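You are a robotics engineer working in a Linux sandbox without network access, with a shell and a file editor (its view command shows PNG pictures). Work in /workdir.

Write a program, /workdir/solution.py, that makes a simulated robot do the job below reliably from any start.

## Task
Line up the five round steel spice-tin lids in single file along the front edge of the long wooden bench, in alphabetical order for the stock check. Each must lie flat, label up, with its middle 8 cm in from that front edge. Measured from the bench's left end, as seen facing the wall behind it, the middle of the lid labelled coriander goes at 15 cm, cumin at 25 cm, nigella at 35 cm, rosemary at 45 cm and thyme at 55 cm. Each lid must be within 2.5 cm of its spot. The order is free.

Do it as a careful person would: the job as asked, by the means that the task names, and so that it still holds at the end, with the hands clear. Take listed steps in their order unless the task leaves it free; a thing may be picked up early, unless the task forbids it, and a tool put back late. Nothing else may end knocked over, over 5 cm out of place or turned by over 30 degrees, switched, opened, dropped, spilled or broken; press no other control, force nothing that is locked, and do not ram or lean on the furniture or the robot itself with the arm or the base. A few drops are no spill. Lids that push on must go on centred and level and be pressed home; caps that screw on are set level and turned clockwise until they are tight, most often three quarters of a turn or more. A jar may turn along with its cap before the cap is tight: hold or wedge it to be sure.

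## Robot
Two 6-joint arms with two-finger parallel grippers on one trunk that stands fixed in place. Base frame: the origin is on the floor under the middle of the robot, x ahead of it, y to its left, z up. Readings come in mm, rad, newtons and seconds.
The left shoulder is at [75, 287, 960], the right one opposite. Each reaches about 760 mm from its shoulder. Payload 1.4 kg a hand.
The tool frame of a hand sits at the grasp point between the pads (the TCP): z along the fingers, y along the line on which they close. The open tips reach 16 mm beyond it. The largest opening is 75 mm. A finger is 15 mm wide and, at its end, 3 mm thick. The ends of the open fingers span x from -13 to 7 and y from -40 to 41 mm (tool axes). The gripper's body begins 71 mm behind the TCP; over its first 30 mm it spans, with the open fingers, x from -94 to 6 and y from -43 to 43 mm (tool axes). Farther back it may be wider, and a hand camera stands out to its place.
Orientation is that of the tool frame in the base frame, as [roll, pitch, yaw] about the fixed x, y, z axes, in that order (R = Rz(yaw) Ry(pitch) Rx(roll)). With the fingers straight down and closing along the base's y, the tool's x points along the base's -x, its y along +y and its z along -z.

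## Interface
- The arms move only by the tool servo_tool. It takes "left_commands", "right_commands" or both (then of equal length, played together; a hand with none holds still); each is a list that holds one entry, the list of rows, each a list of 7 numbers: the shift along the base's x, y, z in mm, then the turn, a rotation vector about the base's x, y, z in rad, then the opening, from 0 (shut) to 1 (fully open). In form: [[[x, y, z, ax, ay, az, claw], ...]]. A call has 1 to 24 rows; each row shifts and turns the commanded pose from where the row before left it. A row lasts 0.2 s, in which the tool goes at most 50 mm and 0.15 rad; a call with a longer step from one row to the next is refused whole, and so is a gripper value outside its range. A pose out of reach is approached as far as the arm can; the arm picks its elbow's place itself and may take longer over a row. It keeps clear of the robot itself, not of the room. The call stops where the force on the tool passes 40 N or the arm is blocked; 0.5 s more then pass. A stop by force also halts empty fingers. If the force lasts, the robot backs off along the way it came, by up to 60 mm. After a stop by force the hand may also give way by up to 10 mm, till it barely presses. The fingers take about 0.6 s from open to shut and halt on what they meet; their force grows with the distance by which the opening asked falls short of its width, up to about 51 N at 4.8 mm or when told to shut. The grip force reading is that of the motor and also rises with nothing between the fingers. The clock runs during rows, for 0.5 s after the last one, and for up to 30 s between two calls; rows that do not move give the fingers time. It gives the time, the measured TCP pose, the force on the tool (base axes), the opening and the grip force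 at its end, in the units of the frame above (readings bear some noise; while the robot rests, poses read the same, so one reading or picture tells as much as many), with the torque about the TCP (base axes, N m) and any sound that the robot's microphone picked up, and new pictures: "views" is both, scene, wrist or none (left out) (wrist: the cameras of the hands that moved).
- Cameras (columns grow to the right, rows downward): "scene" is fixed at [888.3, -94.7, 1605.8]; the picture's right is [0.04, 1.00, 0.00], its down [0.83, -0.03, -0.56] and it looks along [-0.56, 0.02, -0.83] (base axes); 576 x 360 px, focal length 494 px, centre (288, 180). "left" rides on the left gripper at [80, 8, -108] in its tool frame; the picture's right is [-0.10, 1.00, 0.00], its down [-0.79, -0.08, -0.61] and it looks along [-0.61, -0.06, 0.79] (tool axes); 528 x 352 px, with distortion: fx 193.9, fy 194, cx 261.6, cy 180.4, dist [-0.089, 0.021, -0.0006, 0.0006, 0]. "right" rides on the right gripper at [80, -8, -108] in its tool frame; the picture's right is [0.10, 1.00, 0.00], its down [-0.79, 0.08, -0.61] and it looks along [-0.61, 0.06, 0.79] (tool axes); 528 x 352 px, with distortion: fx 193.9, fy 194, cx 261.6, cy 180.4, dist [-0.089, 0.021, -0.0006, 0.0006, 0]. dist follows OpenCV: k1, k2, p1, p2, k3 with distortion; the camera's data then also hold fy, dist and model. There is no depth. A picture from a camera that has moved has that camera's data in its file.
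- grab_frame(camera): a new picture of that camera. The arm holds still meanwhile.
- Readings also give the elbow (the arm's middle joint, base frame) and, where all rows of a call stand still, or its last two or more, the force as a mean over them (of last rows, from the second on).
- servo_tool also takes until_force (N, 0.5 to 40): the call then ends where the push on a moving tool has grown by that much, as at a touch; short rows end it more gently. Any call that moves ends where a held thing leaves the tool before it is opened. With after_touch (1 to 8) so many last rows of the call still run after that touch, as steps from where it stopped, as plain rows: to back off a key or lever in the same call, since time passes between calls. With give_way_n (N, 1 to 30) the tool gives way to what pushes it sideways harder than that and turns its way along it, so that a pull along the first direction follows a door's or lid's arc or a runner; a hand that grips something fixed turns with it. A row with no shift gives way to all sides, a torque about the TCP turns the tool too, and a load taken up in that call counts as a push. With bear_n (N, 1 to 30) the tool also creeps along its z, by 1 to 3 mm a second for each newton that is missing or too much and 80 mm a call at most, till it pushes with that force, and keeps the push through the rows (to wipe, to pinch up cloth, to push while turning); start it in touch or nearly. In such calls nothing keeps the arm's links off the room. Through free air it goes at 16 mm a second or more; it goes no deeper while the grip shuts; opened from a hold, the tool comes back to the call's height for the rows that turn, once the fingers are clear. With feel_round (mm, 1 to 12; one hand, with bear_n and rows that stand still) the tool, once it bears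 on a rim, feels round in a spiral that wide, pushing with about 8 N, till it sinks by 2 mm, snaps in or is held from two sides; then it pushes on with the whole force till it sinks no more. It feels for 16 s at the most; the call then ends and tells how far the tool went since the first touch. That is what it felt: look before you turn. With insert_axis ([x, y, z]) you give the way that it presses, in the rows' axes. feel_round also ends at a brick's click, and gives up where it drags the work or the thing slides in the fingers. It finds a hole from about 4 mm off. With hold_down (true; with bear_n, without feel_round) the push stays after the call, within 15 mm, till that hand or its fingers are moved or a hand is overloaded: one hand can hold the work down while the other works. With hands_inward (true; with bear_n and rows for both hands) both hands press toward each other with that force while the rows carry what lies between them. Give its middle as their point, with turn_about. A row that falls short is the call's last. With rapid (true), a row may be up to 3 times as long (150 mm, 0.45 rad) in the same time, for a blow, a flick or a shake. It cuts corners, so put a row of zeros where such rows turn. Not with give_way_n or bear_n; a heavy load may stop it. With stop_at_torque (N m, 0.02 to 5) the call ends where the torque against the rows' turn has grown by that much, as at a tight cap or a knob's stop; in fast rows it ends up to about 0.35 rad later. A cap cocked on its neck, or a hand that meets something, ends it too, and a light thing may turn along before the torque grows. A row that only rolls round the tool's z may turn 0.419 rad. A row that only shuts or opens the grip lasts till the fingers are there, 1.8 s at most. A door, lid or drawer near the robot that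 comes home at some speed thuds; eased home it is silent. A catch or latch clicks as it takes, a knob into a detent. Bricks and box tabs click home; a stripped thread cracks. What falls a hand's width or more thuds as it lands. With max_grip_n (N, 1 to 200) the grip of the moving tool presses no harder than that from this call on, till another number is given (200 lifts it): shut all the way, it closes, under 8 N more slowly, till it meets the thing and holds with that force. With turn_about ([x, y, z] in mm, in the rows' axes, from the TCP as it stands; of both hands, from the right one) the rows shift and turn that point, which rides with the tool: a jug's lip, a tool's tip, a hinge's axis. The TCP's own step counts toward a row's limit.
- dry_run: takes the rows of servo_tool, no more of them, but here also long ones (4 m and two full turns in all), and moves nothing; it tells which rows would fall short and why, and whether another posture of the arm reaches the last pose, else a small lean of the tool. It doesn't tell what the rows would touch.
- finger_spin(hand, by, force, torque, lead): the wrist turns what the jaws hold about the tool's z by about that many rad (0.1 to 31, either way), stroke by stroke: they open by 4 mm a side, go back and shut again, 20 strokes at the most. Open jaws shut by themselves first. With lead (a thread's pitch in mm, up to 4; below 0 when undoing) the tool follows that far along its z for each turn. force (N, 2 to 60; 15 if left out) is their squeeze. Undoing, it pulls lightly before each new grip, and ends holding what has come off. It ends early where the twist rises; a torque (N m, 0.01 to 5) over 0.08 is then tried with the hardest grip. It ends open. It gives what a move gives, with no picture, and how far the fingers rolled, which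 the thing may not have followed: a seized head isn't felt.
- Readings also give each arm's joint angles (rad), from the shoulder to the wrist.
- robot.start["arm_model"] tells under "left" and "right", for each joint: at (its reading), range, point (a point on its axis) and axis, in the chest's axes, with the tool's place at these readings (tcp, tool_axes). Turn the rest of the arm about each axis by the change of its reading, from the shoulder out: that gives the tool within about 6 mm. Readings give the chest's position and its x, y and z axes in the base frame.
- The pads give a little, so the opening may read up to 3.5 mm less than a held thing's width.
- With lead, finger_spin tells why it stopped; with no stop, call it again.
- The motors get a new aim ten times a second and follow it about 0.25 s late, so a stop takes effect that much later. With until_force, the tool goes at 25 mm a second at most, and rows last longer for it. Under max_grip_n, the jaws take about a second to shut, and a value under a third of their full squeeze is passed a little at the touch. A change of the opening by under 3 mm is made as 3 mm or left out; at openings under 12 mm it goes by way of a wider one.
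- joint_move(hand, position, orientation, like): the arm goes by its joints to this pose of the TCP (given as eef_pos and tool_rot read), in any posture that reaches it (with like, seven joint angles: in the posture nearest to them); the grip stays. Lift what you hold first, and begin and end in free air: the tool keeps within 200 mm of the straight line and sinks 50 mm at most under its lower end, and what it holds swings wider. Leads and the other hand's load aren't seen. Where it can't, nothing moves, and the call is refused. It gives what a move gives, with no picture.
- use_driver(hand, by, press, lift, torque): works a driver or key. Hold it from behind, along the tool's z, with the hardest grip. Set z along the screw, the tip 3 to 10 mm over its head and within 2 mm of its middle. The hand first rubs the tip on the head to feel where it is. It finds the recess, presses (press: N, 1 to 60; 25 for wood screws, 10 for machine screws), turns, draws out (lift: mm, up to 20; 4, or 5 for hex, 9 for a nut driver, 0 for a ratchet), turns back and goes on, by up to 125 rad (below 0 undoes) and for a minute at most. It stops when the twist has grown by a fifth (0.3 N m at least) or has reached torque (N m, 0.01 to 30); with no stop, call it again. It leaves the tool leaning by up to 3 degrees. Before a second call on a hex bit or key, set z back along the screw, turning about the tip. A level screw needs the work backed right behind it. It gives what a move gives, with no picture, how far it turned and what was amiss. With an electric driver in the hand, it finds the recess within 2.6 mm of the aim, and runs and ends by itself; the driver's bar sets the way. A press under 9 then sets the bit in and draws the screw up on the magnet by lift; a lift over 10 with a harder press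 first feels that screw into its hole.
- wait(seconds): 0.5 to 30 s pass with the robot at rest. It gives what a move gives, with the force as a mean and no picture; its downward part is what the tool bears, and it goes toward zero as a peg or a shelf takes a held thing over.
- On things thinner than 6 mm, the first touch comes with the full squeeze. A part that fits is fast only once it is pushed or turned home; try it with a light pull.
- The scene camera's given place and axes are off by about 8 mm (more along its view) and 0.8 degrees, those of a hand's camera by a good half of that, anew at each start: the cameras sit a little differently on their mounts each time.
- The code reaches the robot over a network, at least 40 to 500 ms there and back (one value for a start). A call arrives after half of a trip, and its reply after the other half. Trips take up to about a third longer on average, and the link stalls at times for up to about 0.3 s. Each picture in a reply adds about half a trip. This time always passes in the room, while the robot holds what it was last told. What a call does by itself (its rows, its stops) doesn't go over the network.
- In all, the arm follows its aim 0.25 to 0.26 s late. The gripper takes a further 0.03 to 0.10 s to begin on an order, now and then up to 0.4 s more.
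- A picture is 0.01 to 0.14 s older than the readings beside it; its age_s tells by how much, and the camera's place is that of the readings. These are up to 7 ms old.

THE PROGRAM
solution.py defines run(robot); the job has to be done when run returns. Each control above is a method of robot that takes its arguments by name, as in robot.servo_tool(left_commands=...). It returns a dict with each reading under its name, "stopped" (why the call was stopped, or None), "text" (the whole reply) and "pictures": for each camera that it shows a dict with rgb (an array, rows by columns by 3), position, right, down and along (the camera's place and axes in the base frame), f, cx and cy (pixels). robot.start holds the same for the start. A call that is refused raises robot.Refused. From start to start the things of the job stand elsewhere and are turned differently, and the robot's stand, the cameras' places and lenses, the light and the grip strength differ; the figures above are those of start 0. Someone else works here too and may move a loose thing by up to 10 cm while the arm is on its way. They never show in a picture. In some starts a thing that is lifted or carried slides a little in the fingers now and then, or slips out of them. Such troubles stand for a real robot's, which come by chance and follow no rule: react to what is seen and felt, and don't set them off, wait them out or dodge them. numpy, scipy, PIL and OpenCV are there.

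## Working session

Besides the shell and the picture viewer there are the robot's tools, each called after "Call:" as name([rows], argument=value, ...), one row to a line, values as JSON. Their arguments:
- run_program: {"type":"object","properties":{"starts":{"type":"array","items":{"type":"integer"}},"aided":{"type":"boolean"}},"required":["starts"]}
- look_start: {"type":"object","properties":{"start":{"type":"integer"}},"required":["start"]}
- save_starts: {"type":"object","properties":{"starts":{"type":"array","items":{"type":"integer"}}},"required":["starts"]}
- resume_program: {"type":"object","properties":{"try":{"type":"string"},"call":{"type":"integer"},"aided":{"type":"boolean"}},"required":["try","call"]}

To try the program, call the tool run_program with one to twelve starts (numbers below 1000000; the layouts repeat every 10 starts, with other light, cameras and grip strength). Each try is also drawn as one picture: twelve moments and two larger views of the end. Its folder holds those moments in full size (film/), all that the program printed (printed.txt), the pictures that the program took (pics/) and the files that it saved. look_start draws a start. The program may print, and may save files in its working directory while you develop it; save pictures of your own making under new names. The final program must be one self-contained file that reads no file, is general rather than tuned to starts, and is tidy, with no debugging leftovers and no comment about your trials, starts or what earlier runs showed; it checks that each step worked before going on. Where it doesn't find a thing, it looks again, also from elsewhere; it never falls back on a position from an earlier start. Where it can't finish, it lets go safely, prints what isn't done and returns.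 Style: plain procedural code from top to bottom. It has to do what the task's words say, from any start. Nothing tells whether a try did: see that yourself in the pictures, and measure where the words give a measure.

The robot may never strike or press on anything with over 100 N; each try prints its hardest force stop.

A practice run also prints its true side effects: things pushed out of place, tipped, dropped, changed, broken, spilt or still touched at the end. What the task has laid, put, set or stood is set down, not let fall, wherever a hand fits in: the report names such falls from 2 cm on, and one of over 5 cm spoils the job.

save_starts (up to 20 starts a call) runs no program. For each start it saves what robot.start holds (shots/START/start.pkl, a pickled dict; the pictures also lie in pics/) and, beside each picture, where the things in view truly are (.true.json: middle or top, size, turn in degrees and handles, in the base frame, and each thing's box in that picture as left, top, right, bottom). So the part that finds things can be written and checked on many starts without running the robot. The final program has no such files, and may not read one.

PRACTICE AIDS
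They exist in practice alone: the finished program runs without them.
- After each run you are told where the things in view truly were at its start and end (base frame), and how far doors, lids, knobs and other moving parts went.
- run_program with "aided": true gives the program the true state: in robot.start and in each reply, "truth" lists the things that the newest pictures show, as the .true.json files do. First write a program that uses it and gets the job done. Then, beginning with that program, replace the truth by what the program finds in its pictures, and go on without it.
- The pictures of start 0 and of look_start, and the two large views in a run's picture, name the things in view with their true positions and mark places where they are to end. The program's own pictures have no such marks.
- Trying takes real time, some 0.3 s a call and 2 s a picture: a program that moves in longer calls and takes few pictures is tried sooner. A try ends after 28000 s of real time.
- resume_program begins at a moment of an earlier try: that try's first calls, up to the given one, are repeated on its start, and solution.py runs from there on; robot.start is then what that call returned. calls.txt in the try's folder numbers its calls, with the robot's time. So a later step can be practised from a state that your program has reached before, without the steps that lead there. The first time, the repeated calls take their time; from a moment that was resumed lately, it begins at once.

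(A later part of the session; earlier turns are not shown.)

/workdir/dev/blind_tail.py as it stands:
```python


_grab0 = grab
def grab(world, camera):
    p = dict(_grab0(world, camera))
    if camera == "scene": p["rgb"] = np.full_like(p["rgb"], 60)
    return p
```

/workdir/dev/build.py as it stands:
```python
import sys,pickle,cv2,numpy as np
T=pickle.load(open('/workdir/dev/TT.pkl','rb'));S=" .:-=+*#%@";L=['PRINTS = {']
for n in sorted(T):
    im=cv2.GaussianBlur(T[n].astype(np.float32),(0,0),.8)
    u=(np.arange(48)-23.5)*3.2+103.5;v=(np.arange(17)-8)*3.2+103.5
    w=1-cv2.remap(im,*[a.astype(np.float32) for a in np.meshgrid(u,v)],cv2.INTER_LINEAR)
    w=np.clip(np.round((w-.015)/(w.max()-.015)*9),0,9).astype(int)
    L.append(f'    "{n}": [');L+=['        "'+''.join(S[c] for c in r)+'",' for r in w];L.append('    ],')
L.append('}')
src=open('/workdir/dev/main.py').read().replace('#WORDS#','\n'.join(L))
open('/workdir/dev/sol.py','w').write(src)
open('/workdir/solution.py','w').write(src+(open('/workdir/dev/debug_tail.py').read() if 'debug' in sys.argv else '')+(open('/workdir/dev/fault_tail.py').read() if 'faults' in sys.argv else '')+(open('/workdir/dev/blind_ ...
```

View /workdir/runs/022_start1107/film.png

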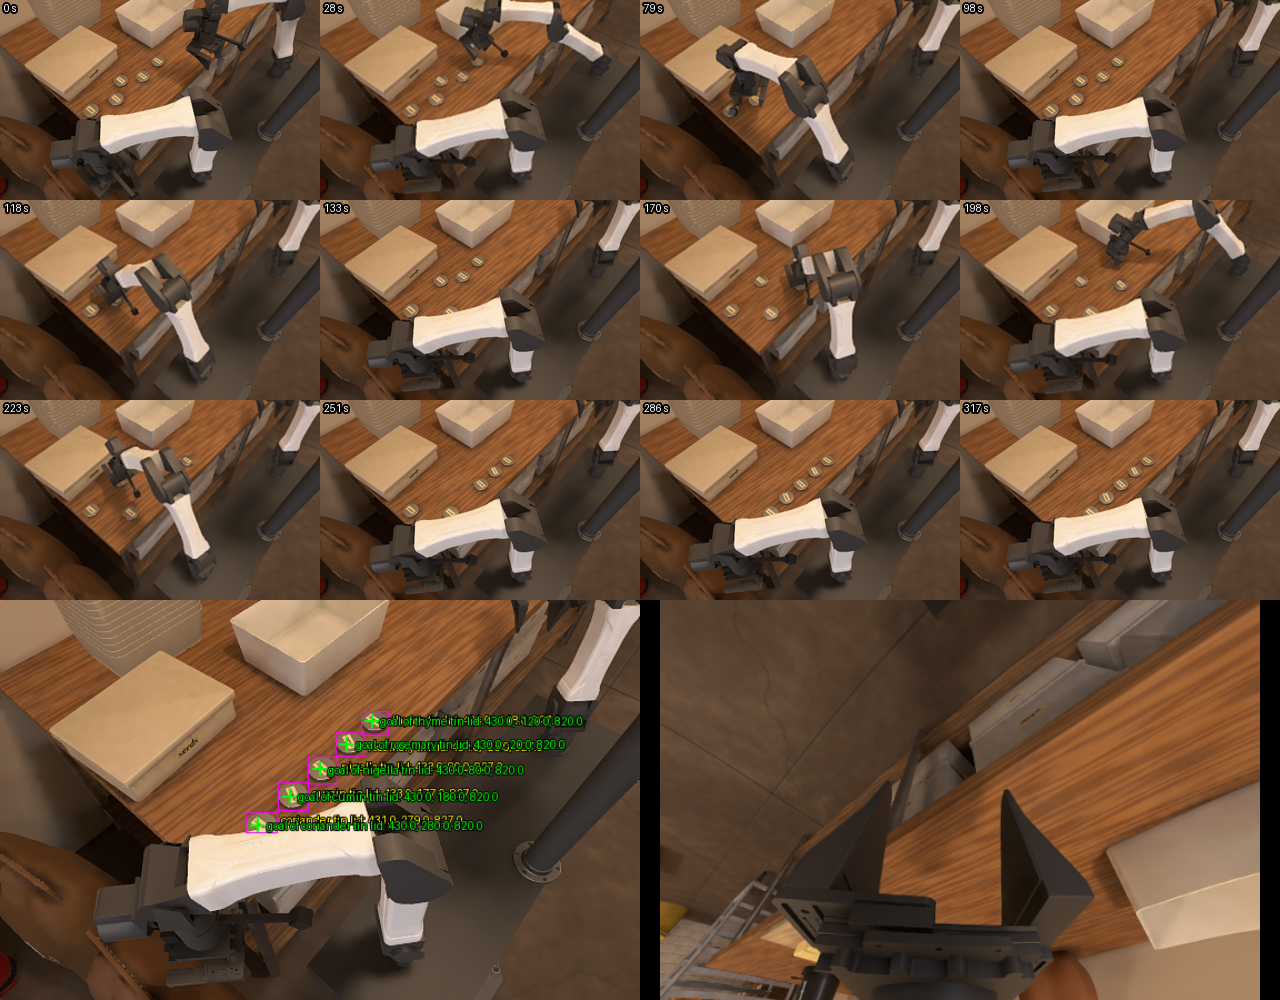

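```bash
cd /workdir; awk '/PLAN .*nigella/{c++} c>=1' runs/022_start1052/debug.txt | head -42 | cut -c1-250; cat runs/022_start1052/printed.txt
```

```text
176.5 PLAN ('nigella', 'right', 7, array([32. , 28.9, 38. ]), array([481.1,  29.4]), 19.0)
185.7    move r 5 [543.2 -33.   62. ] err [ 1.4 -0.8  0.9] F [-5.6, -4.3, -1.4] w 75.0 
185.7   view r links 3 shift [ 0.9 -5.4  1.7] twist [ 1.5  1.3 -2.3] tipcam [ -2.3 -16.1 145.2] nig(580,-13|0.55 0.95 0.82) cor(484,235|0.23 0.88 0.85) ros(640,70|0.26 0.95 0.92)
189.6    move r 1 [557.4 -25.8  25. ] err [-0.6  1.6  6.7] F [-1.3, -1.3, 1.2] w 75.0 
190.8    move r 1 [557.4 -25.8  25. ] err [1.1 1.1 1.6] F [0.2, -1.1, 1.0] w 75.0 
192.0    move r 1 [557.4 -25.8  25. ] err [-1.6  0.1 -4.5] F [-7.0, -3.5, -1.5] w 75.0 
193.2    move r 1 [557.4 -25.8  25. ] err [-0.6 -0.2 -3.5] F [2.0, 1.4, 0.3] w 75.0 
193.2   view r links 2 shift [ 0.3 -5.   1.4] twist [ 1.5  1.7 -2.2] tipcam [ -2.3 -16.1 145.2] nig(581,-13|0.47 0.96 0.82) cor(639,70|0.20 0.83 0.82)
197.2    move r 1 [578.8 -14.1   7. ] err [ 0.4 -1.5  4. ] F [-10.8, -5.5, -0.5] w 75.0 
198.6    move r 1 [578.8 -14.1   5. ] err [0.9 0.2 0.8] F [-4.7, -2.6, 0.6] w 75.0 
200.4    fingers 0.0 67.5 21.9 tip [581.  -12.8   5.9] 
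201.8    move r 1 [581.  -12.8  19. ] err [-3.   0.4 -9.9] F [-1.9, -1.3, -1.3] w 67.5 
204.2    move r 1 [581.  -12.8  19. ] err [0.5 0.3 1.5] F [-5.7, -2.9, -1.5] w 39.8 stopped in row 3 (right hand): the held thing left the tool; the commanded pose is now the measured one
205.8    fingers 1.0 75.0 0.2 tip [581.  -11.8  20.6] 
205.8 CARRY nigella False
211.4    move r 7 [ 234.4 -479.3  150. ] err [ 0.9 -1.9  2.1] F [-2.5, 2.9, -1.0] w 75.0 
211.4   scene ros(641,70|0.52 0.95 0.91) nig(582,-11|0.48 0.92 0.87) cor(484,229|0.34 0.91 0.87) cum(624,263|0.43 0.91 0.87) thy(475,-168|0.40 0.91 0.81)
211.4 SURVEY nig(582,-11 miss 108 lead 10.7) ros(641,70 miss 215 lead 3.9) cor(484,229 miss 1 lead 3.9) thy(475,-168 miss 4 lead 7.5) cum(624,263 miss 194 lead 4.5)
211.4 PLAN ('nigella', 'left', 7, array([ 32. , -30.8, -32.7]), array([481.1,  29.4]), 19.0)
220.7    move l 5 [545.6  10.2  62. ] err [-0.7 -2.6  8.3] F [-10.2, 5.9, -2.5] w 75.0 
220.7   view l links 3 shift [-2.2  5.7  4.3] twist [ 0.8  1.8 -1.3] tipcam [  2.5 -13.7 145.5] nig(582,-11|0.51 0.95 0.92) thy(475,-168|0.36 0.93 0.87) ros(641,70|0.44 0.97 0.94)
224.7    move l 1 [559.8   1.9  25. ] err [-2.   0.1 -4. ] F [-8.8, 6.1, -0.1] w 75.0 
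225.9    move l 1 [559.8   1.9  25. ] err [2.8 0.7 2.3] F [-0.7, 0.3, 0.3] w 75.0 
225.9   view l links 3 shift [-2.1  6.3  3.3] twist [ 1.   2.  -1.2] tipcam [  2.4 -13.7 145.6] thy(474,-169|0.30 0.93 0.80) ros(641,71|0.39 0.97 0.94) nig(582,-11|0.49 0.93 0.89)
230.2    move l 1 [580.7  -9.9   7. ] err [-0.   0.2  0.8] F [-7.5, 4.7, -1.1] w 75.0 
231.4    move l 1 [580.7  -9.9   5. ] err [-0.1  0.2  2.3] F [-3.4, 2.8, 0.9] w 75.0 
232.6    move l 1 [580.7  -9.9   5. ] err [ 0.   0.1 -2.5] F [-6.4, 4.0, -0.3] w 75.0 
233.8    move l 1 [580.7  -9.9   5. ] err [ 0.4  0.6 -1.8] F [-9.4, 6.0, 0.0] w 75.0 
235.0    move l 1 [580.7  -9.9   5. ] err [ 1.5  0.6 -2. ] F [7.2, -5.1, 2.4] w 75.0 
236.8    fingers 0.0 67.8 21.4 tip [581.8 -10.7   3. ] 
238.2    move l 1 [581.8 -10.7  19. ] err [-1.5  0.6  0.7] F [-6.6, 3.1, -1.0] w 67.8 
240.5    move l 1 [480.5  29.8  19. ] err [ -2.2   2.2 -10.3] F [5.4, -3.0, -0.7] w 67.8 
241.9    move l 1 [480.5  29.8  19. ] err [-1.1 -0.1  0.3] F [4.9, -2.0, -0.3] w 67.8 
243.5    move l 1 [480.5  29.8   1.5] err [ 3.   0.6 12.9] F [0.1, -0.6, 2.5] w 67.8 
245.1    move l 1 [480.5  29.8   1.5] err [-0.2 -0.6  1.5] F [-3.6, 3.5, 2.0] w 67.8 
246.5    fingers 1.0 74.8 0.0 tip [480.   29.4   2.3] 
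246.5 CARRY nigella True
251.7    move l 7 [234.4 479.3 150. ] err [-2.7 -0.2 -8.5] F [-1.6, -2.5, -1.7] w 75.0 
251.7   scene ros(641,71|0.52 0.95 0.92) cum(624,263|0.43 0.91 0.87) cor(484,229|0.34 0.91 0.87) thy(474,-168|0.40 0.91 0.80) nig(478,33|0.38 0.87 0.81)
251.7 SURVEY nig(478,33 miss 5 lead 12.0) ros(641,71 miss 215 lead 5.0) thy(474,-168 miss 4 lead 8.4) cor(484,229 miss 1 lead 5.0) cum(624,263 miss 194 lead 7.3)
251.7 PLAN ('cumin', 'left', 8, array([ 32. ,  -3.8, -22. ]), array([542.9, 153.5, 482.6, 129.4]), 19.0)
259.7    move l 4 [582.1 265.5  62. ] err [1.1 1.3 6.2] F [2.0, -0.9, 1.6] w 75.0 
Done: all five lids lie at their spots.
```

```bash
cd /workdir; cp dev/main.py dev/main_v5.py; python3 dev/build.py debug blind
```

```text
(no output)
```

Call:
run_program(starts=[108,128,120,127,126,122], aided=true)

```text
start 108: the program ran to its end; ended at 378 s after 153 calls; force stops 1, the hardest at 40 N; side effects: none; picture: runs/023_start108/film.png
truly, at the start (base frame, mm): coriander tin lid middle [530.0, -125.0, 827.0], turned 180.0 degrees; long bench top [480.0, -500.0, 820.0], turned 180.0 degrees; cumin tin lid middle [570.0, -15.0, 827.0], turned 180.0 degrees; nigella tin lid middle [530.0, -295.0, 827.0], turned 180.0 degrees; rosemary tin lid middle [590.0, -210.0, 827.0], turned 180.0 degrees; thyme tin lid middle [540.0, -415.0, 827.0], turned 180.0 degrees
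truly, at the end (base frame, mm): coriander tin lid middle [433.0, 198.0, 827.0], turned -153.0 degrees; long bench top [480.0, -500.0, 820.0], turned 180.0 degrees; cumin tin lid middle [433.0, 96.0, 827.0], turned -162.0 degrees; nigella tin lid middle [437.0, -8.0, 827.0], turned -143.0 degrees; rosemary tin lid middle [435.0, -111.0, 827.0], turned -163.0 degrees; thyme tin lid middle [435.0, -210.0, 827.0], turned -153.0 degrees
Done: all five lids lie at their spots.

start 128: the program ran to its end; ended at 357 s after 129 calls; force stops 0; side effects: none; picture: runs/023_start128/film.png
truly, at the start (base frame, mm): coriander tin lid middle [530.0, -125.0, 827.0], turned 180.0 degrees; long bench top [480.0, -500.0, 820.0], turned 180.0 degrees; cumin tin lid middle [570.0, -15.0, 827.0], turned 180.0 degrees; nigella tin lid middle [530.0, -295.0, 827.0], turned 180.0 degrees; rosemary tin lid middle [590.0, -210.0, 827.0], turned 180.0 degrees; thyme tin lid middle [540.0, -415.0, 827.0], turned 180.0 degrees
truly, at the end (base frame, mm): coriander tin lid middle [433.0, 180.0, 827.0], turned -155.0 degrees; long bench top [480.0, -500.0, 820.0], turned 180.0 degrees; cumin tin lid middle [435.0, 81.0, 827.0], turned -163.0 degrees; nigella tin lid middle [437.0, -19.0, 827.0], turned -143.0 degrees; rosemary tin lid middle [436.0, -121.0, 827.0], turned -164.0 degrees; thyme tin lid middle [432.0, -221.0, 827.0], turned -153.0 degrees
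Done: all five lids lie at their spots.

start 120: the program ran to its end; ended at 355 s after 142 calls; force stops 0; side effects: none; picture: runs/023_start120/film.png
truly, at the start (base frame, mm): coriander tin lid middle [530.0, -57.0, 827.0], turned 180.0 degrees; long bench top [480.0, -450.0, 820.0], turned 180.0 degrees; cumin tin lid middle [570.0, 53.0, 827.0], turned 180.0 degrees; nigella tin lid middle [530.0, -227.0, 827.0], turned 180.0 degrees; rosemary tin lid middle [590.0, -142.0, 827.0], turned 180.0 degrees; thyme tin lid middle [540.0, -347.0, 827.0], turned 180.0 degrees
truly, at the end (base frame, mm): coriander tin lid middle [432.0, 240.0, 827.0], turned -151.0 degrees; long bench top [480.0, -450.0, 820.0], turned 180.0 degrees; cumin tin lid middle [432.0, 137.0, 827.0], turned -178.0 degrees; nigella tin lid middle [437.0, 40.0, 827.0], turned -147.0 degrees; rosemary tin lid middle [433.0, -64.0, 827.0], turned -165.0 degrees; thyme tin lid middle [433.0, -163.0, 827.0], turned -154.0 degrees
Done: all five lids lie at their spots.

start 127: the program ran to its end; ended at 345 s after 127 calls; force stops 0; side effects: none; picture: runs/023_start127/film.png
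truly, at the start (base frame, mm): coriander tin lid middle [530.0, 270.0, 827.0], turned 180.0 degrees; long bench top [480.0, -400.0, 820.0], turned 180.0 degrees; cumin tin lid middle [570.0, 380.0, 827.0], turned 180.0 degrees; nigella tin lid middle [530.0, 100.0, 827.0], turned 180.0 degrees; rosemary tin lid middle [590.0, 185.0, 827.0], turned 180.0 degrees; thyme tin lid middle [540.0, -20.0, 827.0], turned 180.0 degrees
truly, at the end (base frame, mm): coriander tin lid middle [433.0, 279.0, 827.0], turned -180.0 degrees; long bench top [480.0, -400.0, 820.0], turned 180.0 degrees; cumin tin lid middle [432.0, 181.0, 827.0], turned 153.0 degrees; nigella tin lid middle [432.0, 81.0, 827.0], turned 172.0 degrees; rosemary tin lid middle [433.0, -20.0, 827.0], turned 152.0 degrees; thyme tin lid middle [431.0, -118.0, 827.0], turned 176.0 degrees
Done: all five lids lie at their spots.

start 126: the program ran to its end; ended at 327 s after 124 calls; force stops 0; side effects: none; picture: runs/023_start126/film.png
truly, at the start (base frame, mm): coriander tin lid middle [580.0, 55.0, 827.0], turned 180.0 degrees; long bench top [530.0, -450.0, 820.0], turned 180.0 degrees; cumin tin lid middle [620.0, 165.0, 827.0], turned 180.0 degrees; nigella tin lid middle [580.0, -115.0, 827.0], turned 180.0 degrees; rosemary tin lid middle [640.0, -30.0, 827.0], turned 180.0 degrees; thyme tin lid middle [590.0, -235.0, 827.0], turned 180.0 degrees
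truly, at the end (base frame, mm): coriander tin lid middle [481.0, 234.0, 827.0], turned -164.0 degrees; long bench top [530.0, -450.0, 820.0], turned 180.0 degrees; cumin tin lid middle [480.0, 132.0, 827.0], turned 172.0 degrees; nigella tin lid middle [483.0, 31.0, 827.0], turned -160.0 degrees; rosemary tin lid middle [484.0, -66.0, 827.0], turned -170.0 degrees; thyme tin lid middle [481.0, -163.0, 827.0], turned -170.0 degrees
Done: all five lids lie at their spots.

start 122: the program ran to its end; ended at 314 s after 128 calls; force stops 0; side effects: none; picture: runs/023_start122/film.png
truly, at the start (base frame, mm): coriander tin lid middle [580.0, 155.0, 827.0], turned 180.0 degrees; long bench top [530.0, -450.0, 820.0], turned 180.0 degrees; cumin tin lid middle [620.0, 265.0, 827.0], turned 180.0 degrees; nigella tin lid middle [580.0, -15.0, 827.0], turned 180.0 degrees; rosemary tin lid middle [640.0, 70.0, 827.0], turned 180.0 degrees; thyme tin lid middle [590.0, -135.0, 827.0], turned 180.0 degrees
truly, at the end (base frame, mm): coriander tin lid middle [483.0, 234.0, 827.0], turned -173.0 degrees; long bench top [530.0, -450.0, 820.0], turned 180.0 degrees; cumin tin lid middle [483.0, 137.0, 827.0], turned 163.0 degrees; nigella tin lid middle [485.0, 32.0, 827.0], turned -170.0 degrees; rosemary tin lid middle [487.0, -64.0, 827.0], turned 161.0 degrees; thyme tin lid middle [490.0, -164.0, 827.0], turned -179.0 degrees
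Done: all five lids lie at their spots.
```

```bash
cd /workdir; grep -n "BEARINGS\|^first" runs/023_start108/debug.txt | cut -c1-200; grep -B7 -A5 "stopped" runs/023_start108/debug.txt | cut -c1-230 | head -30; python3 dev/build.py debug faults
```

```text
9:first 824.3655478444616 thy(529,-409|0.43 0.97 0.92) cum(571,-15|0.44 0.96 0.92) cor(528,-122|0.60 0.98 0.96) nig(523,-290|0.53 0.97 0.90) ros(584,-208|0.45 0.96 0.96)
42:117.8 BEARINGS True top 820.1255240648004 corner [350.5 340.9] angle 0.2873173577967643
253.8    move l 1 [ 524.7 -120.7   19. ] err [-1.9 -0.2  4.7] F [-0.2, -0.3, -1.3] w 67.3 
254.9    move l 1 [ 524.7 -120.7   19. ] err [-0.6 -0.2  0.7] F [-0.2, 0.4, -0.4] w 67.3 
260.1    move l 3 [426.6 192.6  19. ] err [ 2.2 -1.5  1.4] F [3.7, -0.7, -0.2] w 67.3 
261.9    move l 1 [426.6 192.6   4.7] err [ 6.9 -0.6 15.1] F [-2.2, 0.6, 4.8] w 67.3 
263.3    move l 1 [426.6 192.6   4.7] err [12.5  0.1 14. ] F [-3.7, 1.1, 11.6] w 67.3 
264.7    move l 1 [426.6 192.6   4.7] err [12.8  0.2 13. ] F [-7.8, 1.2, 15.8] w 67.3 
266.0    move l 1 [426.6 192.6   4.7] err [14.4 -0.3 11.9] F [-9.4, 2.5, 21.7] w 67.3 
267.4    move l 1 [426.6 192.6   4.7] err [20.   0.4 14.2] F [-0.1, -0.4, 1.8] w 67.3 stopped in row 4 (left hand): the force on the tool passed its limit at 40 N (the readings are from after the stop); the commanded pose is now t
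268.6    fingers 1.0 75.1 0.0 tip [444.5 187.8  17.8] 
268.6 CARRY coriander True
273.4    move l 6 [234.  479.2 150. ] err [-5.3  2.9 -4.6] F [-3.8, -3.8, -1.9] w 75.1 
277.1    move l 4 [420.4 194.8  75. ] err [-0.9  0.2  3.4] F [-3.9, 1.4, 0.3] w 75.1 
277.1   view l links 1 shift [-3.7 -8.3  3. ] twist [ 1.   0.8 -7.4] tipcam [ -6.6 -13.2 141.5] cor(449,186|0.69 0.97 0.93) nig(435,-12|0.36 0.91 0.84)
```

Call:
run_program(starts=[130,131,132,134,135,136,138,139], aided=true)

```text
start 130: the program ran to its end; ended at 579 s after 235 calls; force stops 0; side effects: none; picture: runs/024_start130/film.png
truly, at the start (base frame, mm): coriander tin lid middle [530.0, -57.0, 827.0], turned 180.0 degrees; long bench top [480.0, -450.0, 820.0], turned 180.0 degrees; cumin tin lid middle [570.0, 53.0, 827.0], turned 180.0 degrees; nigella tin lid middle [530.0, -227.0, 827.0], turned 180.0 degrees; rosemary tin lid middle [590.0, -142.0, 827.0], turned 180.0 degrees; thyme tin lid middle [540.0, -347.0, 827.0], turned 180.0 degrees
truly, at the end (base frame, mm): coriander tin lid middle [432.0, 229.0, 827.0], turned -144.0 degrees; long bench top [480.0, -450.0, 820.0], turned 180.0 degrees; cumin tin lid middle [431.0, 134.0, 827.0], turned -178.0 degrees; nigella tin lid middle [430.0, 33.0, 827.0], turned -148.0 degrees; rosemary tin lid middle [430.0, -68.0, 827.0], turned -168.0 degrees; thyme tin lid middle [432.0, -167.0, 827.0], turned -152.0 degrees
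Done: all five lids lie at their spots.

start 131: the program ran to its end; ended at 414 s after 176 calls; force stops 0; side effects: none; picture: runs/024_start131/film.png
truly, at the start (base frame, mm): coriander tin lid middle [580.0, 79.0, 827.0], turned 180.0 degrees; long bench top [530.0, -450.0, 820.0], turned 180.0 degrees; cumin tin lid middle [620.0, 189.0, 827.0], turned 180.0 degrees; nigella tin lid middle [580.0, -91.0, 827.0], turned 180.0 degrees; rosemary tin lid middle [640.0, -6.0, 827.0], turned 180.0 degrees; thyme tin lid middle [590.0, -211.0, 827.0], turned 180.0 degrees
truly, at the end (base frame, mm): coriander tin lid middle [480.0, 230.0, 827.0], turned -171.0 degrees; long bench top [530.0, -450.0, 820.0], turned 180.0 degrees; cumin tin lid middle [479.0, 134.0, 827.0], turned 170.0 degrees; nigella tin lid middle [477.0, 30.0, 827.0], turned 177.0 degrees; rosemary tin lid middle [481.0, -67.0, 827.0], turned 163.0 degrees; thyme tin lid middle [480.0, -168.0, 827.0], turned -172.0 degrees
Done: all five lids lie at their spots.

start 132: the program ran to its end; ended at 494 s after 183 calls; force stops 0; side effects: none; picture: runs/024_start132/film.png
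truly, at the start (base frame, mm): coriander tin lid middle [580.0, 155.0, 827.0], turned 180.0 degrees; long bench top [530.0, -450.0, 820.0], turned -180.0 degrees; cumin tin lid middle [620.0, 265.0, 827.0], turned 180.0 degrees; nigella tin lid middle [580.0, -15.0, 827.0], turned 180.0 degrees; rosemary tin lid middle [640.0, 70.0, 827.0], turned 180.0 degrees; thyme tin lid middle [590.0, -135.0, 827.0], turned 180.0 degrees
truly, at the end (base frame, mm): coriander tin lid middle [477.0, 230.0, 827.0], turned -173.0 degrees; long bench top [530.0, -450.0, 820.0], turned -180.0 degrees; cumin tin lid middle [477.0, 129.0, 827.0], turned 161.0 degrees; nigella tin lid middle [482.0, 28.0, 827.0], turned 163.0 degrees; rosemary tin lid middle [480.0, -71.0, 827.0], turned 156.0 degrees; thyme tin lid middle [480.0, -169.0, 827.0], turned 180.0 degrees
Done: all five lids lie at their spots.

start 134: the program ran to its end; ended at 459 s after 179 calls; force stops 0; side effects: none; picture: runs/024_start134/film.png
truly, at the start (base frame, mm): coriander tin lid middle [530.0, -15.0, 827.0], turned 180.0 degrees; long bench top [480.0, -450.0, 820.0], turned 180.0 degrees; cumin tin lid middle [570.0, 95.0, 827.0], turned 180.0 degrees; nigella tin lid middle [530.0, -185.0, 827.0], turned 180.0 degrees; rosemary tin lid middle [590.0, -100.0, 827.0], turned 180.0 degrees; thyme tin lid middle [540.0, -305.0, 827.0], turned 180.0 degrees
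truly, at the end (base frame, mm): coriander tin lid middle [430.0, 228.0, 827.0], turned -158.0 degrees; long bench top [480.0, -450.0, 820.0], turned 180.0 degrees; cumin tin lid middle [430.0, 129.0, 827.0], turned 179.0 degrees; nigella tin lid middle [434.0, 27.0, 827.0], turned -153.0 degrees; rosemary tin lid middle [432.0, -74.0, 827.0], turned -168.0 degrees; thyme tin lid middle [432.0, -175.0, 827.0], turned -160.0 degrees
Done: all five lids lie at their spots.

start 135: the program ran to its end; ended at 507 s after 229 calls; force stops 0; side effects: none; picture: runs/024_start135/film.png
truly, at the start (base frame, mm): coriander tin lid middle [530.0, 237.0, 827.0], turned 180.0 degrees; long bench top [480.0, -400.0, 820.0], turned 180.0 degrees; cumin tin lid middle [570.0, 347.0, 827.0], turned 180.0 degrees; nigella tin lid middle [530.0, 67.0, 827.0], turned 180.0 degrees; rosemary tin lid middle [590.0, 152.0, 827.0], turned 180.0 degrees; thyme tin lid middle [540.0, -53.0, 827.0], turned 180.0 degrees
truly, at the end (base frame, mm): coriander tin lid middle [432.0, 277.0, 827.0], turned -175.0 degrees; long bench top [480.0, -400.0, 820.0], turned 180.0 degrees; cumin tin lid middle [430.0, 178.0, 827.0], turned 156.0 degrees; nigella tin lid middle [430.0, 76.0, 827.0], turned 176.0 degrees; rosemary tin lid middle [432.0, -23.0, 827.0], turned 158.0 degrees; thyme tin lid middle [434.0, -123.0, 827.0], turned 178.0 degrees
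Done: all five lids lie at their spots.

start 136: the program ran to its end; ended at 461 s after 203 calls; force stops 0; side effects: none; picture: runs/024_start136/film.png
truly, at the start (base frame, mm): coriander tin lid middle [580.0, 55.0, 827.0], turned 180.0 degrees; long bench top [530.0, -450.0, 820.0], turned 180.0 degrees; cumin tin lid middle [620.0, 165.0, 827.0], turned 180.0 degrees; nigella tin lid middle [580.0, -115.0, 827.0], turned 180.0 degrees; rosemary tin lid middle [640.0, -30.0, 827.0], turned 180.0 degrees; thyme tin lid middle [590.0, -235.0, 827.0], turned 180.0 degrees
truly, at the end (base frame, mm): coriander tin lid middle [478.0, 232.0, 827.0], turned -165.0 degrees; long bench top [530.0, -450.0, 820.0], turned 180.0 degrees; cumin tin lid middle [480.0, 130.0, 827.0], turned 172.0 degrees; nigella tin lid middle [480.0, 29.0, 827.0], turned -162.0 degrees; rosemary tin lid middle [480.0, -70.0, 827.0], turned -169.0 degrees; thyme tin lid middle [481.0, -169.0, 827.0], turned -172.0 degrees
Done: all five lids lie at their spots.

start 138: the program ran to its end; ended at 497 s after 216 calls; force stops 0; side effects: none; picture: runs/024_start138/film.png
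truly, at the start (base frame, mm): coriander tin lid middle [530.0, -125.0, 827.0], turned 180.0 degrees; long bench top [480.0, -500.0, 820.0], turned 180.0 degrees; cumin tin lid middle [570.0, -15.0, 827.0], turned 180.0 degrees; nigella tin lid middle [530.0, -295.0, 827.0], turned 180.0 degrees; rosemary tin lid middle [590.0, -210.0, 827.0], turned 180.0 degrees; thyme tin lid middle [540.0, -415.0, 827.0], turned 180.0 degrees
truly, at the end (base frame, mm): coriander tin lid middle [431.0, 182.0, 827.0], turned -155.0 degrees; long bench top [480.0, -500.0, 820.0], turned 180.0 degrees; cumin tin lid middle [429.0, 82.0, 827.0], turned 171.0 degrees; nigella tin lid middle [437.0, -17.0, 827.0], turned -143.0 degrees; rosemary tin lid middle [433.0, -119.0, 827.0], turned -169.0 degrees; thyme tin lid middle [430.0, -219.0, 827.0], turned -150.0 degrees
Done: all five lids lie at their spots.

start 139: the program ran to its end; ended at 788 s after 272 calls; force stops 0; side effects: none; picture: runs/024_start139/film.png
truly, at the start (base frame, mm): coriander tin lid middle [530.0, -7.0, 827.0], turned 180.0 degrees; long bench top [480.0, -400.0, 820.0], turned 180.0 degrees; cumin tin lid middle [570.0, 103.0, 827.0], turned 180.0 degrees; nigella tin lid middle [530.0, -177.0, 827.0], turned 180.0 degrees; rosemary tin lid middle [590.0, -92.0, 827.0], turned 180.0 degrees; thyme tin lid middle [540.0, -297.0, 827.0], turned 180.0 degrees
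truly, at the end (base frame, mm): coriander tin lid middle [430.0, 273.0, 827.0], turned -151.0 degrees; long bench top [480.0, -400.0, 820.0], turned 180.0 degrees; cumin tin lid middle [445.0, 116.0, 827.0], turned 155.0 degrees; nigella tin lid middle [436.0, 70.0, 835.0], turned -141.0 degrees; rosemary tin lid middle [430.0, -21.0, 827.0], turned -163.0 degrees; thyme tin lid middle [432.0, -121.0, 827.0], turned -155.0 degrees
Not done: not at their spots: cumin
```

```bash
cd /workdir; grep "FAULT\|PLAN\|CARRY\|SURVEY" runs/024_start139/debug.txt | cut -c1-215 | sed 's/ lead [0-9.]*//g; s/array//g'
```

```text
 91.0 SURVEY cor(528,-7 miss 302) nig(528,-178 miss 274) ros(588,-93 miss 174) cum(568,103 miss 158) thy(538,-298 miss 206)
 91.0 PLAN ('cumin', 'left', 6, ([ 32. , -21.2, -18.4]), ([428.7, 177.5]), 19.0)
125.2 CARRY cumin True
129.8 SURVEY cor(528,-7 miss 302) cum(422,179 miss 7) nig(528,-178 miss 274) ros(588,-93 miss 174) thy(538,-298 miss 206)
129.8 PLAN ('nigella', 'right', 8, ([32. , 14.7, 45.7]), ([428.8, -22.5, 428.7,  77.5]), 19.0)
154.5 FAULT drop at [434.8  77.3 852.7] None
160.8 CARRY nigella False
167.2 SURVEY thy(538,-298 miss 206) cor(528,-7 miss 302) cum(422,179 miss 6) ros(588,-93 miss 174) nig(437,37 miss 42)
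167.2 PLAN ('nigella', 'left', 6, ([ 32. , -34.9, -31.1]), ([428.7,  77.5]), 19.0)
193.4 CARRY cumin True
198.3 FAULT shove cumin [422.5 179.2] -> [441.  114.4] True
228.8 CARRY nigella True
243.8 SURVEY cor(528,-7 miss 302) ros(588,-93 miss 174) nig(426,71 miss 7) cum(442,116 miss 63) thy(538,-298 miss 206)
243.8 PLAN ('thyme', 'right', 6, ([32. ,  0.3, 25.7]), ([ 428.8, -122.5]), 19.0)
250.0 CARRY cumin False
255.5 FAULT shove cumin [442.3 116.2] -> [463.4 147.1] False
276.5 FAULT drop at [ 460.1 -167.5  846.7] None
283.2 CARRY thyme False
287.9 SURVEY ros(588,-93 miss 174) cor(528,-7 miss 302) nig(426,71 miss 7) cum(443,117 miss 62) thy(476,-197 miss 88)
287.9 PLAN ('thyme', 'right', 5, ([32. , 14. , 25.7]), ([ 428.8, -122.5]), 19.0)
312.4 CARRY thyme True
317.0 SURVEY thy(429,-122 miss 1) cor(528,-7 miss 302) ros(588,-93 miss 174) nig(426,71 miss 7) cum(442,117 miss 62)
317.0 PLAN ('coriander', 'left', 11, ([ 32. , -33.3,  -3.5]), ([528.7, 152.5, 428.6, 277.5]), 19.0)
350.5 CARRY coriander True
354.5 SURVEY thy(429,-122 miss 1) cor(427,275 miss 2) ros(588,-93 miss 174) nig(426,71 miss 7) cum(442,117 miss 62)
354.5 PLAN ('rosemary', 'right', 7, ([32. , 21.4, 37. ]), ([428.8, -22.5]), 19.0)
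379.4 CARRY rosemary True
385.7 SURVEY ros(427,-21 miss 3) thy(429,-122 miss 1) cor(427,275 miss 2) nig(426,71 miss 7) cum(442,117 miss 62)
385.7 PLAN ('cumin', 'right', 52, ([32. , 67.5, 52.3]), ([428.7, 177.5]), 19.0)
405.9 CARRY cumin False
412.2 SURVEY nig(426,71 miss 7) ros(427,-21 miss 3) thy(429,-122 miss 1) cor(427,276 miss 2) cum(442,117 miss 62)
412.2 PLAN ('cumin', 'right', 53, ([32. , 67.5, 52.3]), ([428.7, 177.5]), 19.0)
423.9 CARRY cumin False
429.4 SURVEY nig(426,71 miss 7) ros(427,-21 miss 3) thy(429,-122 miss 1) cor(427,275 miss 2) cum(443,117 miss 62)
429.4 PLAN ('cumin', 'right', 52, ([32. , 67.5, 52.3]), ([428.7, 177.5]), 19.0)
441.2 CARRY cumin False
446.7 SURVEY nig(426,71 miss 7) ros(427,-21 miss 3) thy(429,-122 miss 1) cor(427,275 miss 2) cum(443,117 miss 62)
446.7 PLAN ('cumin', 'right', 52, ([32. , 67.5, 52.3]), ([428.7, 177.5]), 19.0)
457.8 CARRY cumin False
463.3 SURVEY nig(426,71 miss 7) ros(427,-21 miss 3) thy(429,-122 miss 1) cor(427,276 miss 2) cum(442,117 miss 62)
463.3 PLAN ('cumin', 'right', 52, ([32. , 67.5, 52.3]), ([428.7, 177.5]), 19.0)
475.1 CARRY cumin False
480.6 SURVEY nig(426,71 miss 7) ros(427,-21 miss 3) thy(429,-122 miss 1) cor(427,275 miss 2) cum(442,117 miss 62)
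480.6 PLAN ('cumin', 'right', 53, ([32. , 67.5, 52.3]), ([428.7, 177.5]), 19.0)
492.4 CARRY cumin False
497.9 SURVEY nig(426,71 miss 7) ros(427,-21 miss 3) thy(429,-122 miss 1) cor(427,275 miss 2) cum(443,117 miss 62)
497.9 PLAN ('cumin', 'right', 52, ([32. , 67.5, 52.3]), ([428.7, 177.5]), 19.0)
509.4 CARRY cumin False
514.9 SURVEY nig(426,71 miss 7) ros(427,-21 miss 3) thy(429,-122 miss 1) cor(427,275 miss 2) cum(443,117 miss 62)
514.9 PLAN ('cumin', 'right', 52, ([32. , 67.5, 52.3]), ([428.7, 177.5]), 19.0)
526.7 CARRY cumin False
531.9 SURVEY nig(426,71 miss 7) ros(427,-21 miss 3) thy(429,-122 miss 1) cor(427,275 miss 2) cum(443,117 miss 62)
531.9 PLAN ('cumin', 'right', 52, ([32. , 67.5, 52.3]), ([428.7, 177.5]), 19.0)
543.3 CARRY cumin False
548.6 SURVEY nig(426,71 miss 7) ros(427,-21 miss 3) thy(429,-122 miss 1) cor(427,276 miss 2) cum(443,117 miss 62)
548.6 PLAN ('cumin', 'right', 52, ([32. , 67.5, 52.3]), ([428.7, 177.5]), 19.0)
560.0 CARRY cumin False
565.4 SURVEY nig(426,71 miss 7) ros(427,-21 miss 3) thy(429,-122 miss 1) cor(427,276 miss 2) cum(443,117 miss 62)
565.4 PLAN ('cumin', 'right', 52, ([32. , 67.5, 52.3]), ([428.7, 177.5]), 19.0)
577.2 CARRY cumin False
582.6 SURVEY nig(426,71 miss 7) ros(427,-21 miss 3) thy(429,-122 miss 1) cor(427,275 miss 2) cum(443,117 miss 62)
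582.6 PLAN ('cumin', 'right', 52, ([32. , 67.5, 52.3]), ([428.7, 177.5]), 19.0)
594.5 CARRY cumin False
599.8 SURVEY nig(426,71 miss 7) ros(427,-21 miss 3) thy(429,-122 miss 1) cor(427,275 miss 2) cum(443,117 miss 62)
599.8 PLAN ('cumin', 'right', 52, ([32. , 67.5, 52.3]), ([428.7, 177.5]), 19.0)
611.9 CARRY cumin False
617.1 SURVEY nig(426,71 miss 7) ros(427,-21 miss 3) thy(429,-122 miss 1) cor(427,275 miss 2) cum(442,117 miss 62)
617.1 PLAN ('cumin', 'right', 53, ([32. , 67.5, 52.3]), ([428.7, 177.5]), 19.0)
629.4 CARRY cumin False
634.6 SURVEY nig(426,71 miss 7) ros(427,-21 miss 3) thy(429,-122 miss 1) cor(427,276 miss 2) cum(443,117 miss 62)
634.6 PLAN ('cumin', 'right', 52, ([32. , 67.5, 52.3]), ([428.7, 177.5]), 19.0)
645.9 CARRY cumin False
651.1 SURVEY nig(426,71 miss 7) ros(427,-21 miss 3) thy(429,-122 miss 1) cor(427,275 miss 2) cum(443,117 miss 62)
651.1 PLAN ('cumin', 'right', 52, ([32. , 67.5, 52.3]), ([428.7, 177.5]), 19.0)
663.0 CARRY cumin False
668.5 SURVEY nig(426,71 miss 7) ros(427,-21 miss 3) thy(429,-122 miss 1) cor(427,275 miss 2) cum(443,117 miss 62)
668.5 PLAN ('cumin', 'right', 52, ([32. , 67.5, 52.3]), ([428.7, 177.5]), 19.0)
680.2 CARRY cumin False
685.6 SURVEY nig(426,71 miss 7) ros(427,-21 miss 3) thy(429,-122 miss 1) cor(427,275 miss 2) cum(443,117 miss 62)
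685.6 PLAN ('cumin', 'right', 52, ([32. , 67.5, 52.3]), ([428.7, 177.5]), 19.0)
697.2 CARRY cumin False
702.6 SURVEY nig(426,71 miss 7) ros(427,-21 miss 3) thy(429,-122 miss 1) cor(427,276 miss 2) cum(442,117 miss 62)
702.6 PLAN ('cumin', 'right', 53, ([32. , 67.5, 52.3]), ([428.7, 177.5]), 19.0)
715.0 CARRY cumin False
720.2 SURVEY nig(426,71 miss 7) ros(427,-21 miss 3) thy(429,-122 miss 1) cor(427,276 miss 2) cum(443,117 miss 62)
720.2 PLAN ('cumin', 'right', 53, ([32. , 67.5, 52.3]), ([428.7, 177.5]), 19.0)
732.0 CARRY cumin False
737.5 SURVEY nig(426,71 miss 7) ros(427,-21 miss 3) thy(429,-122 miss 1) cor(427,275 miss 2) cum(443,117 miss 62)
737.5 PLAN ('cumin', 'right', 52, ([32. , 67.5, 52.3]), ([428.7, 177.5]), 19.0)
748.8 CARRY cumin False
754.0 SURVEY nig(426,71 miss 7) ros(427,-21 miss 3) thy(429,-122 miss 1) cor(427,275 miss 2) cum(443,117 miss 62)
754.0 PLAN ('cumin', 'right', 52, ([32. , 67.5, 52.3]), ([428.7, 177.5]), 19.0)
765.5 CARRY cumin False
770.7 SURVEY nig(426,71 miss 7) ros(427,-21 miss 3) thy(429,-122 miss 1) cor(427,275 miss 2) cum(442,117 miss 62)
770.7 PLAN ('cumin', 'right', 53, ([32. , 67.5, 52.3]), ([428.7, 177.5]), 19.0)
782.6 CARRY cumin False
787.9 SURVEY nig(426,71 miss 7) ros(427,-21 miss 3) thy(429,-122 miss 1) cor(427,275 miss 2) cum(442,117 miss 62)
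```

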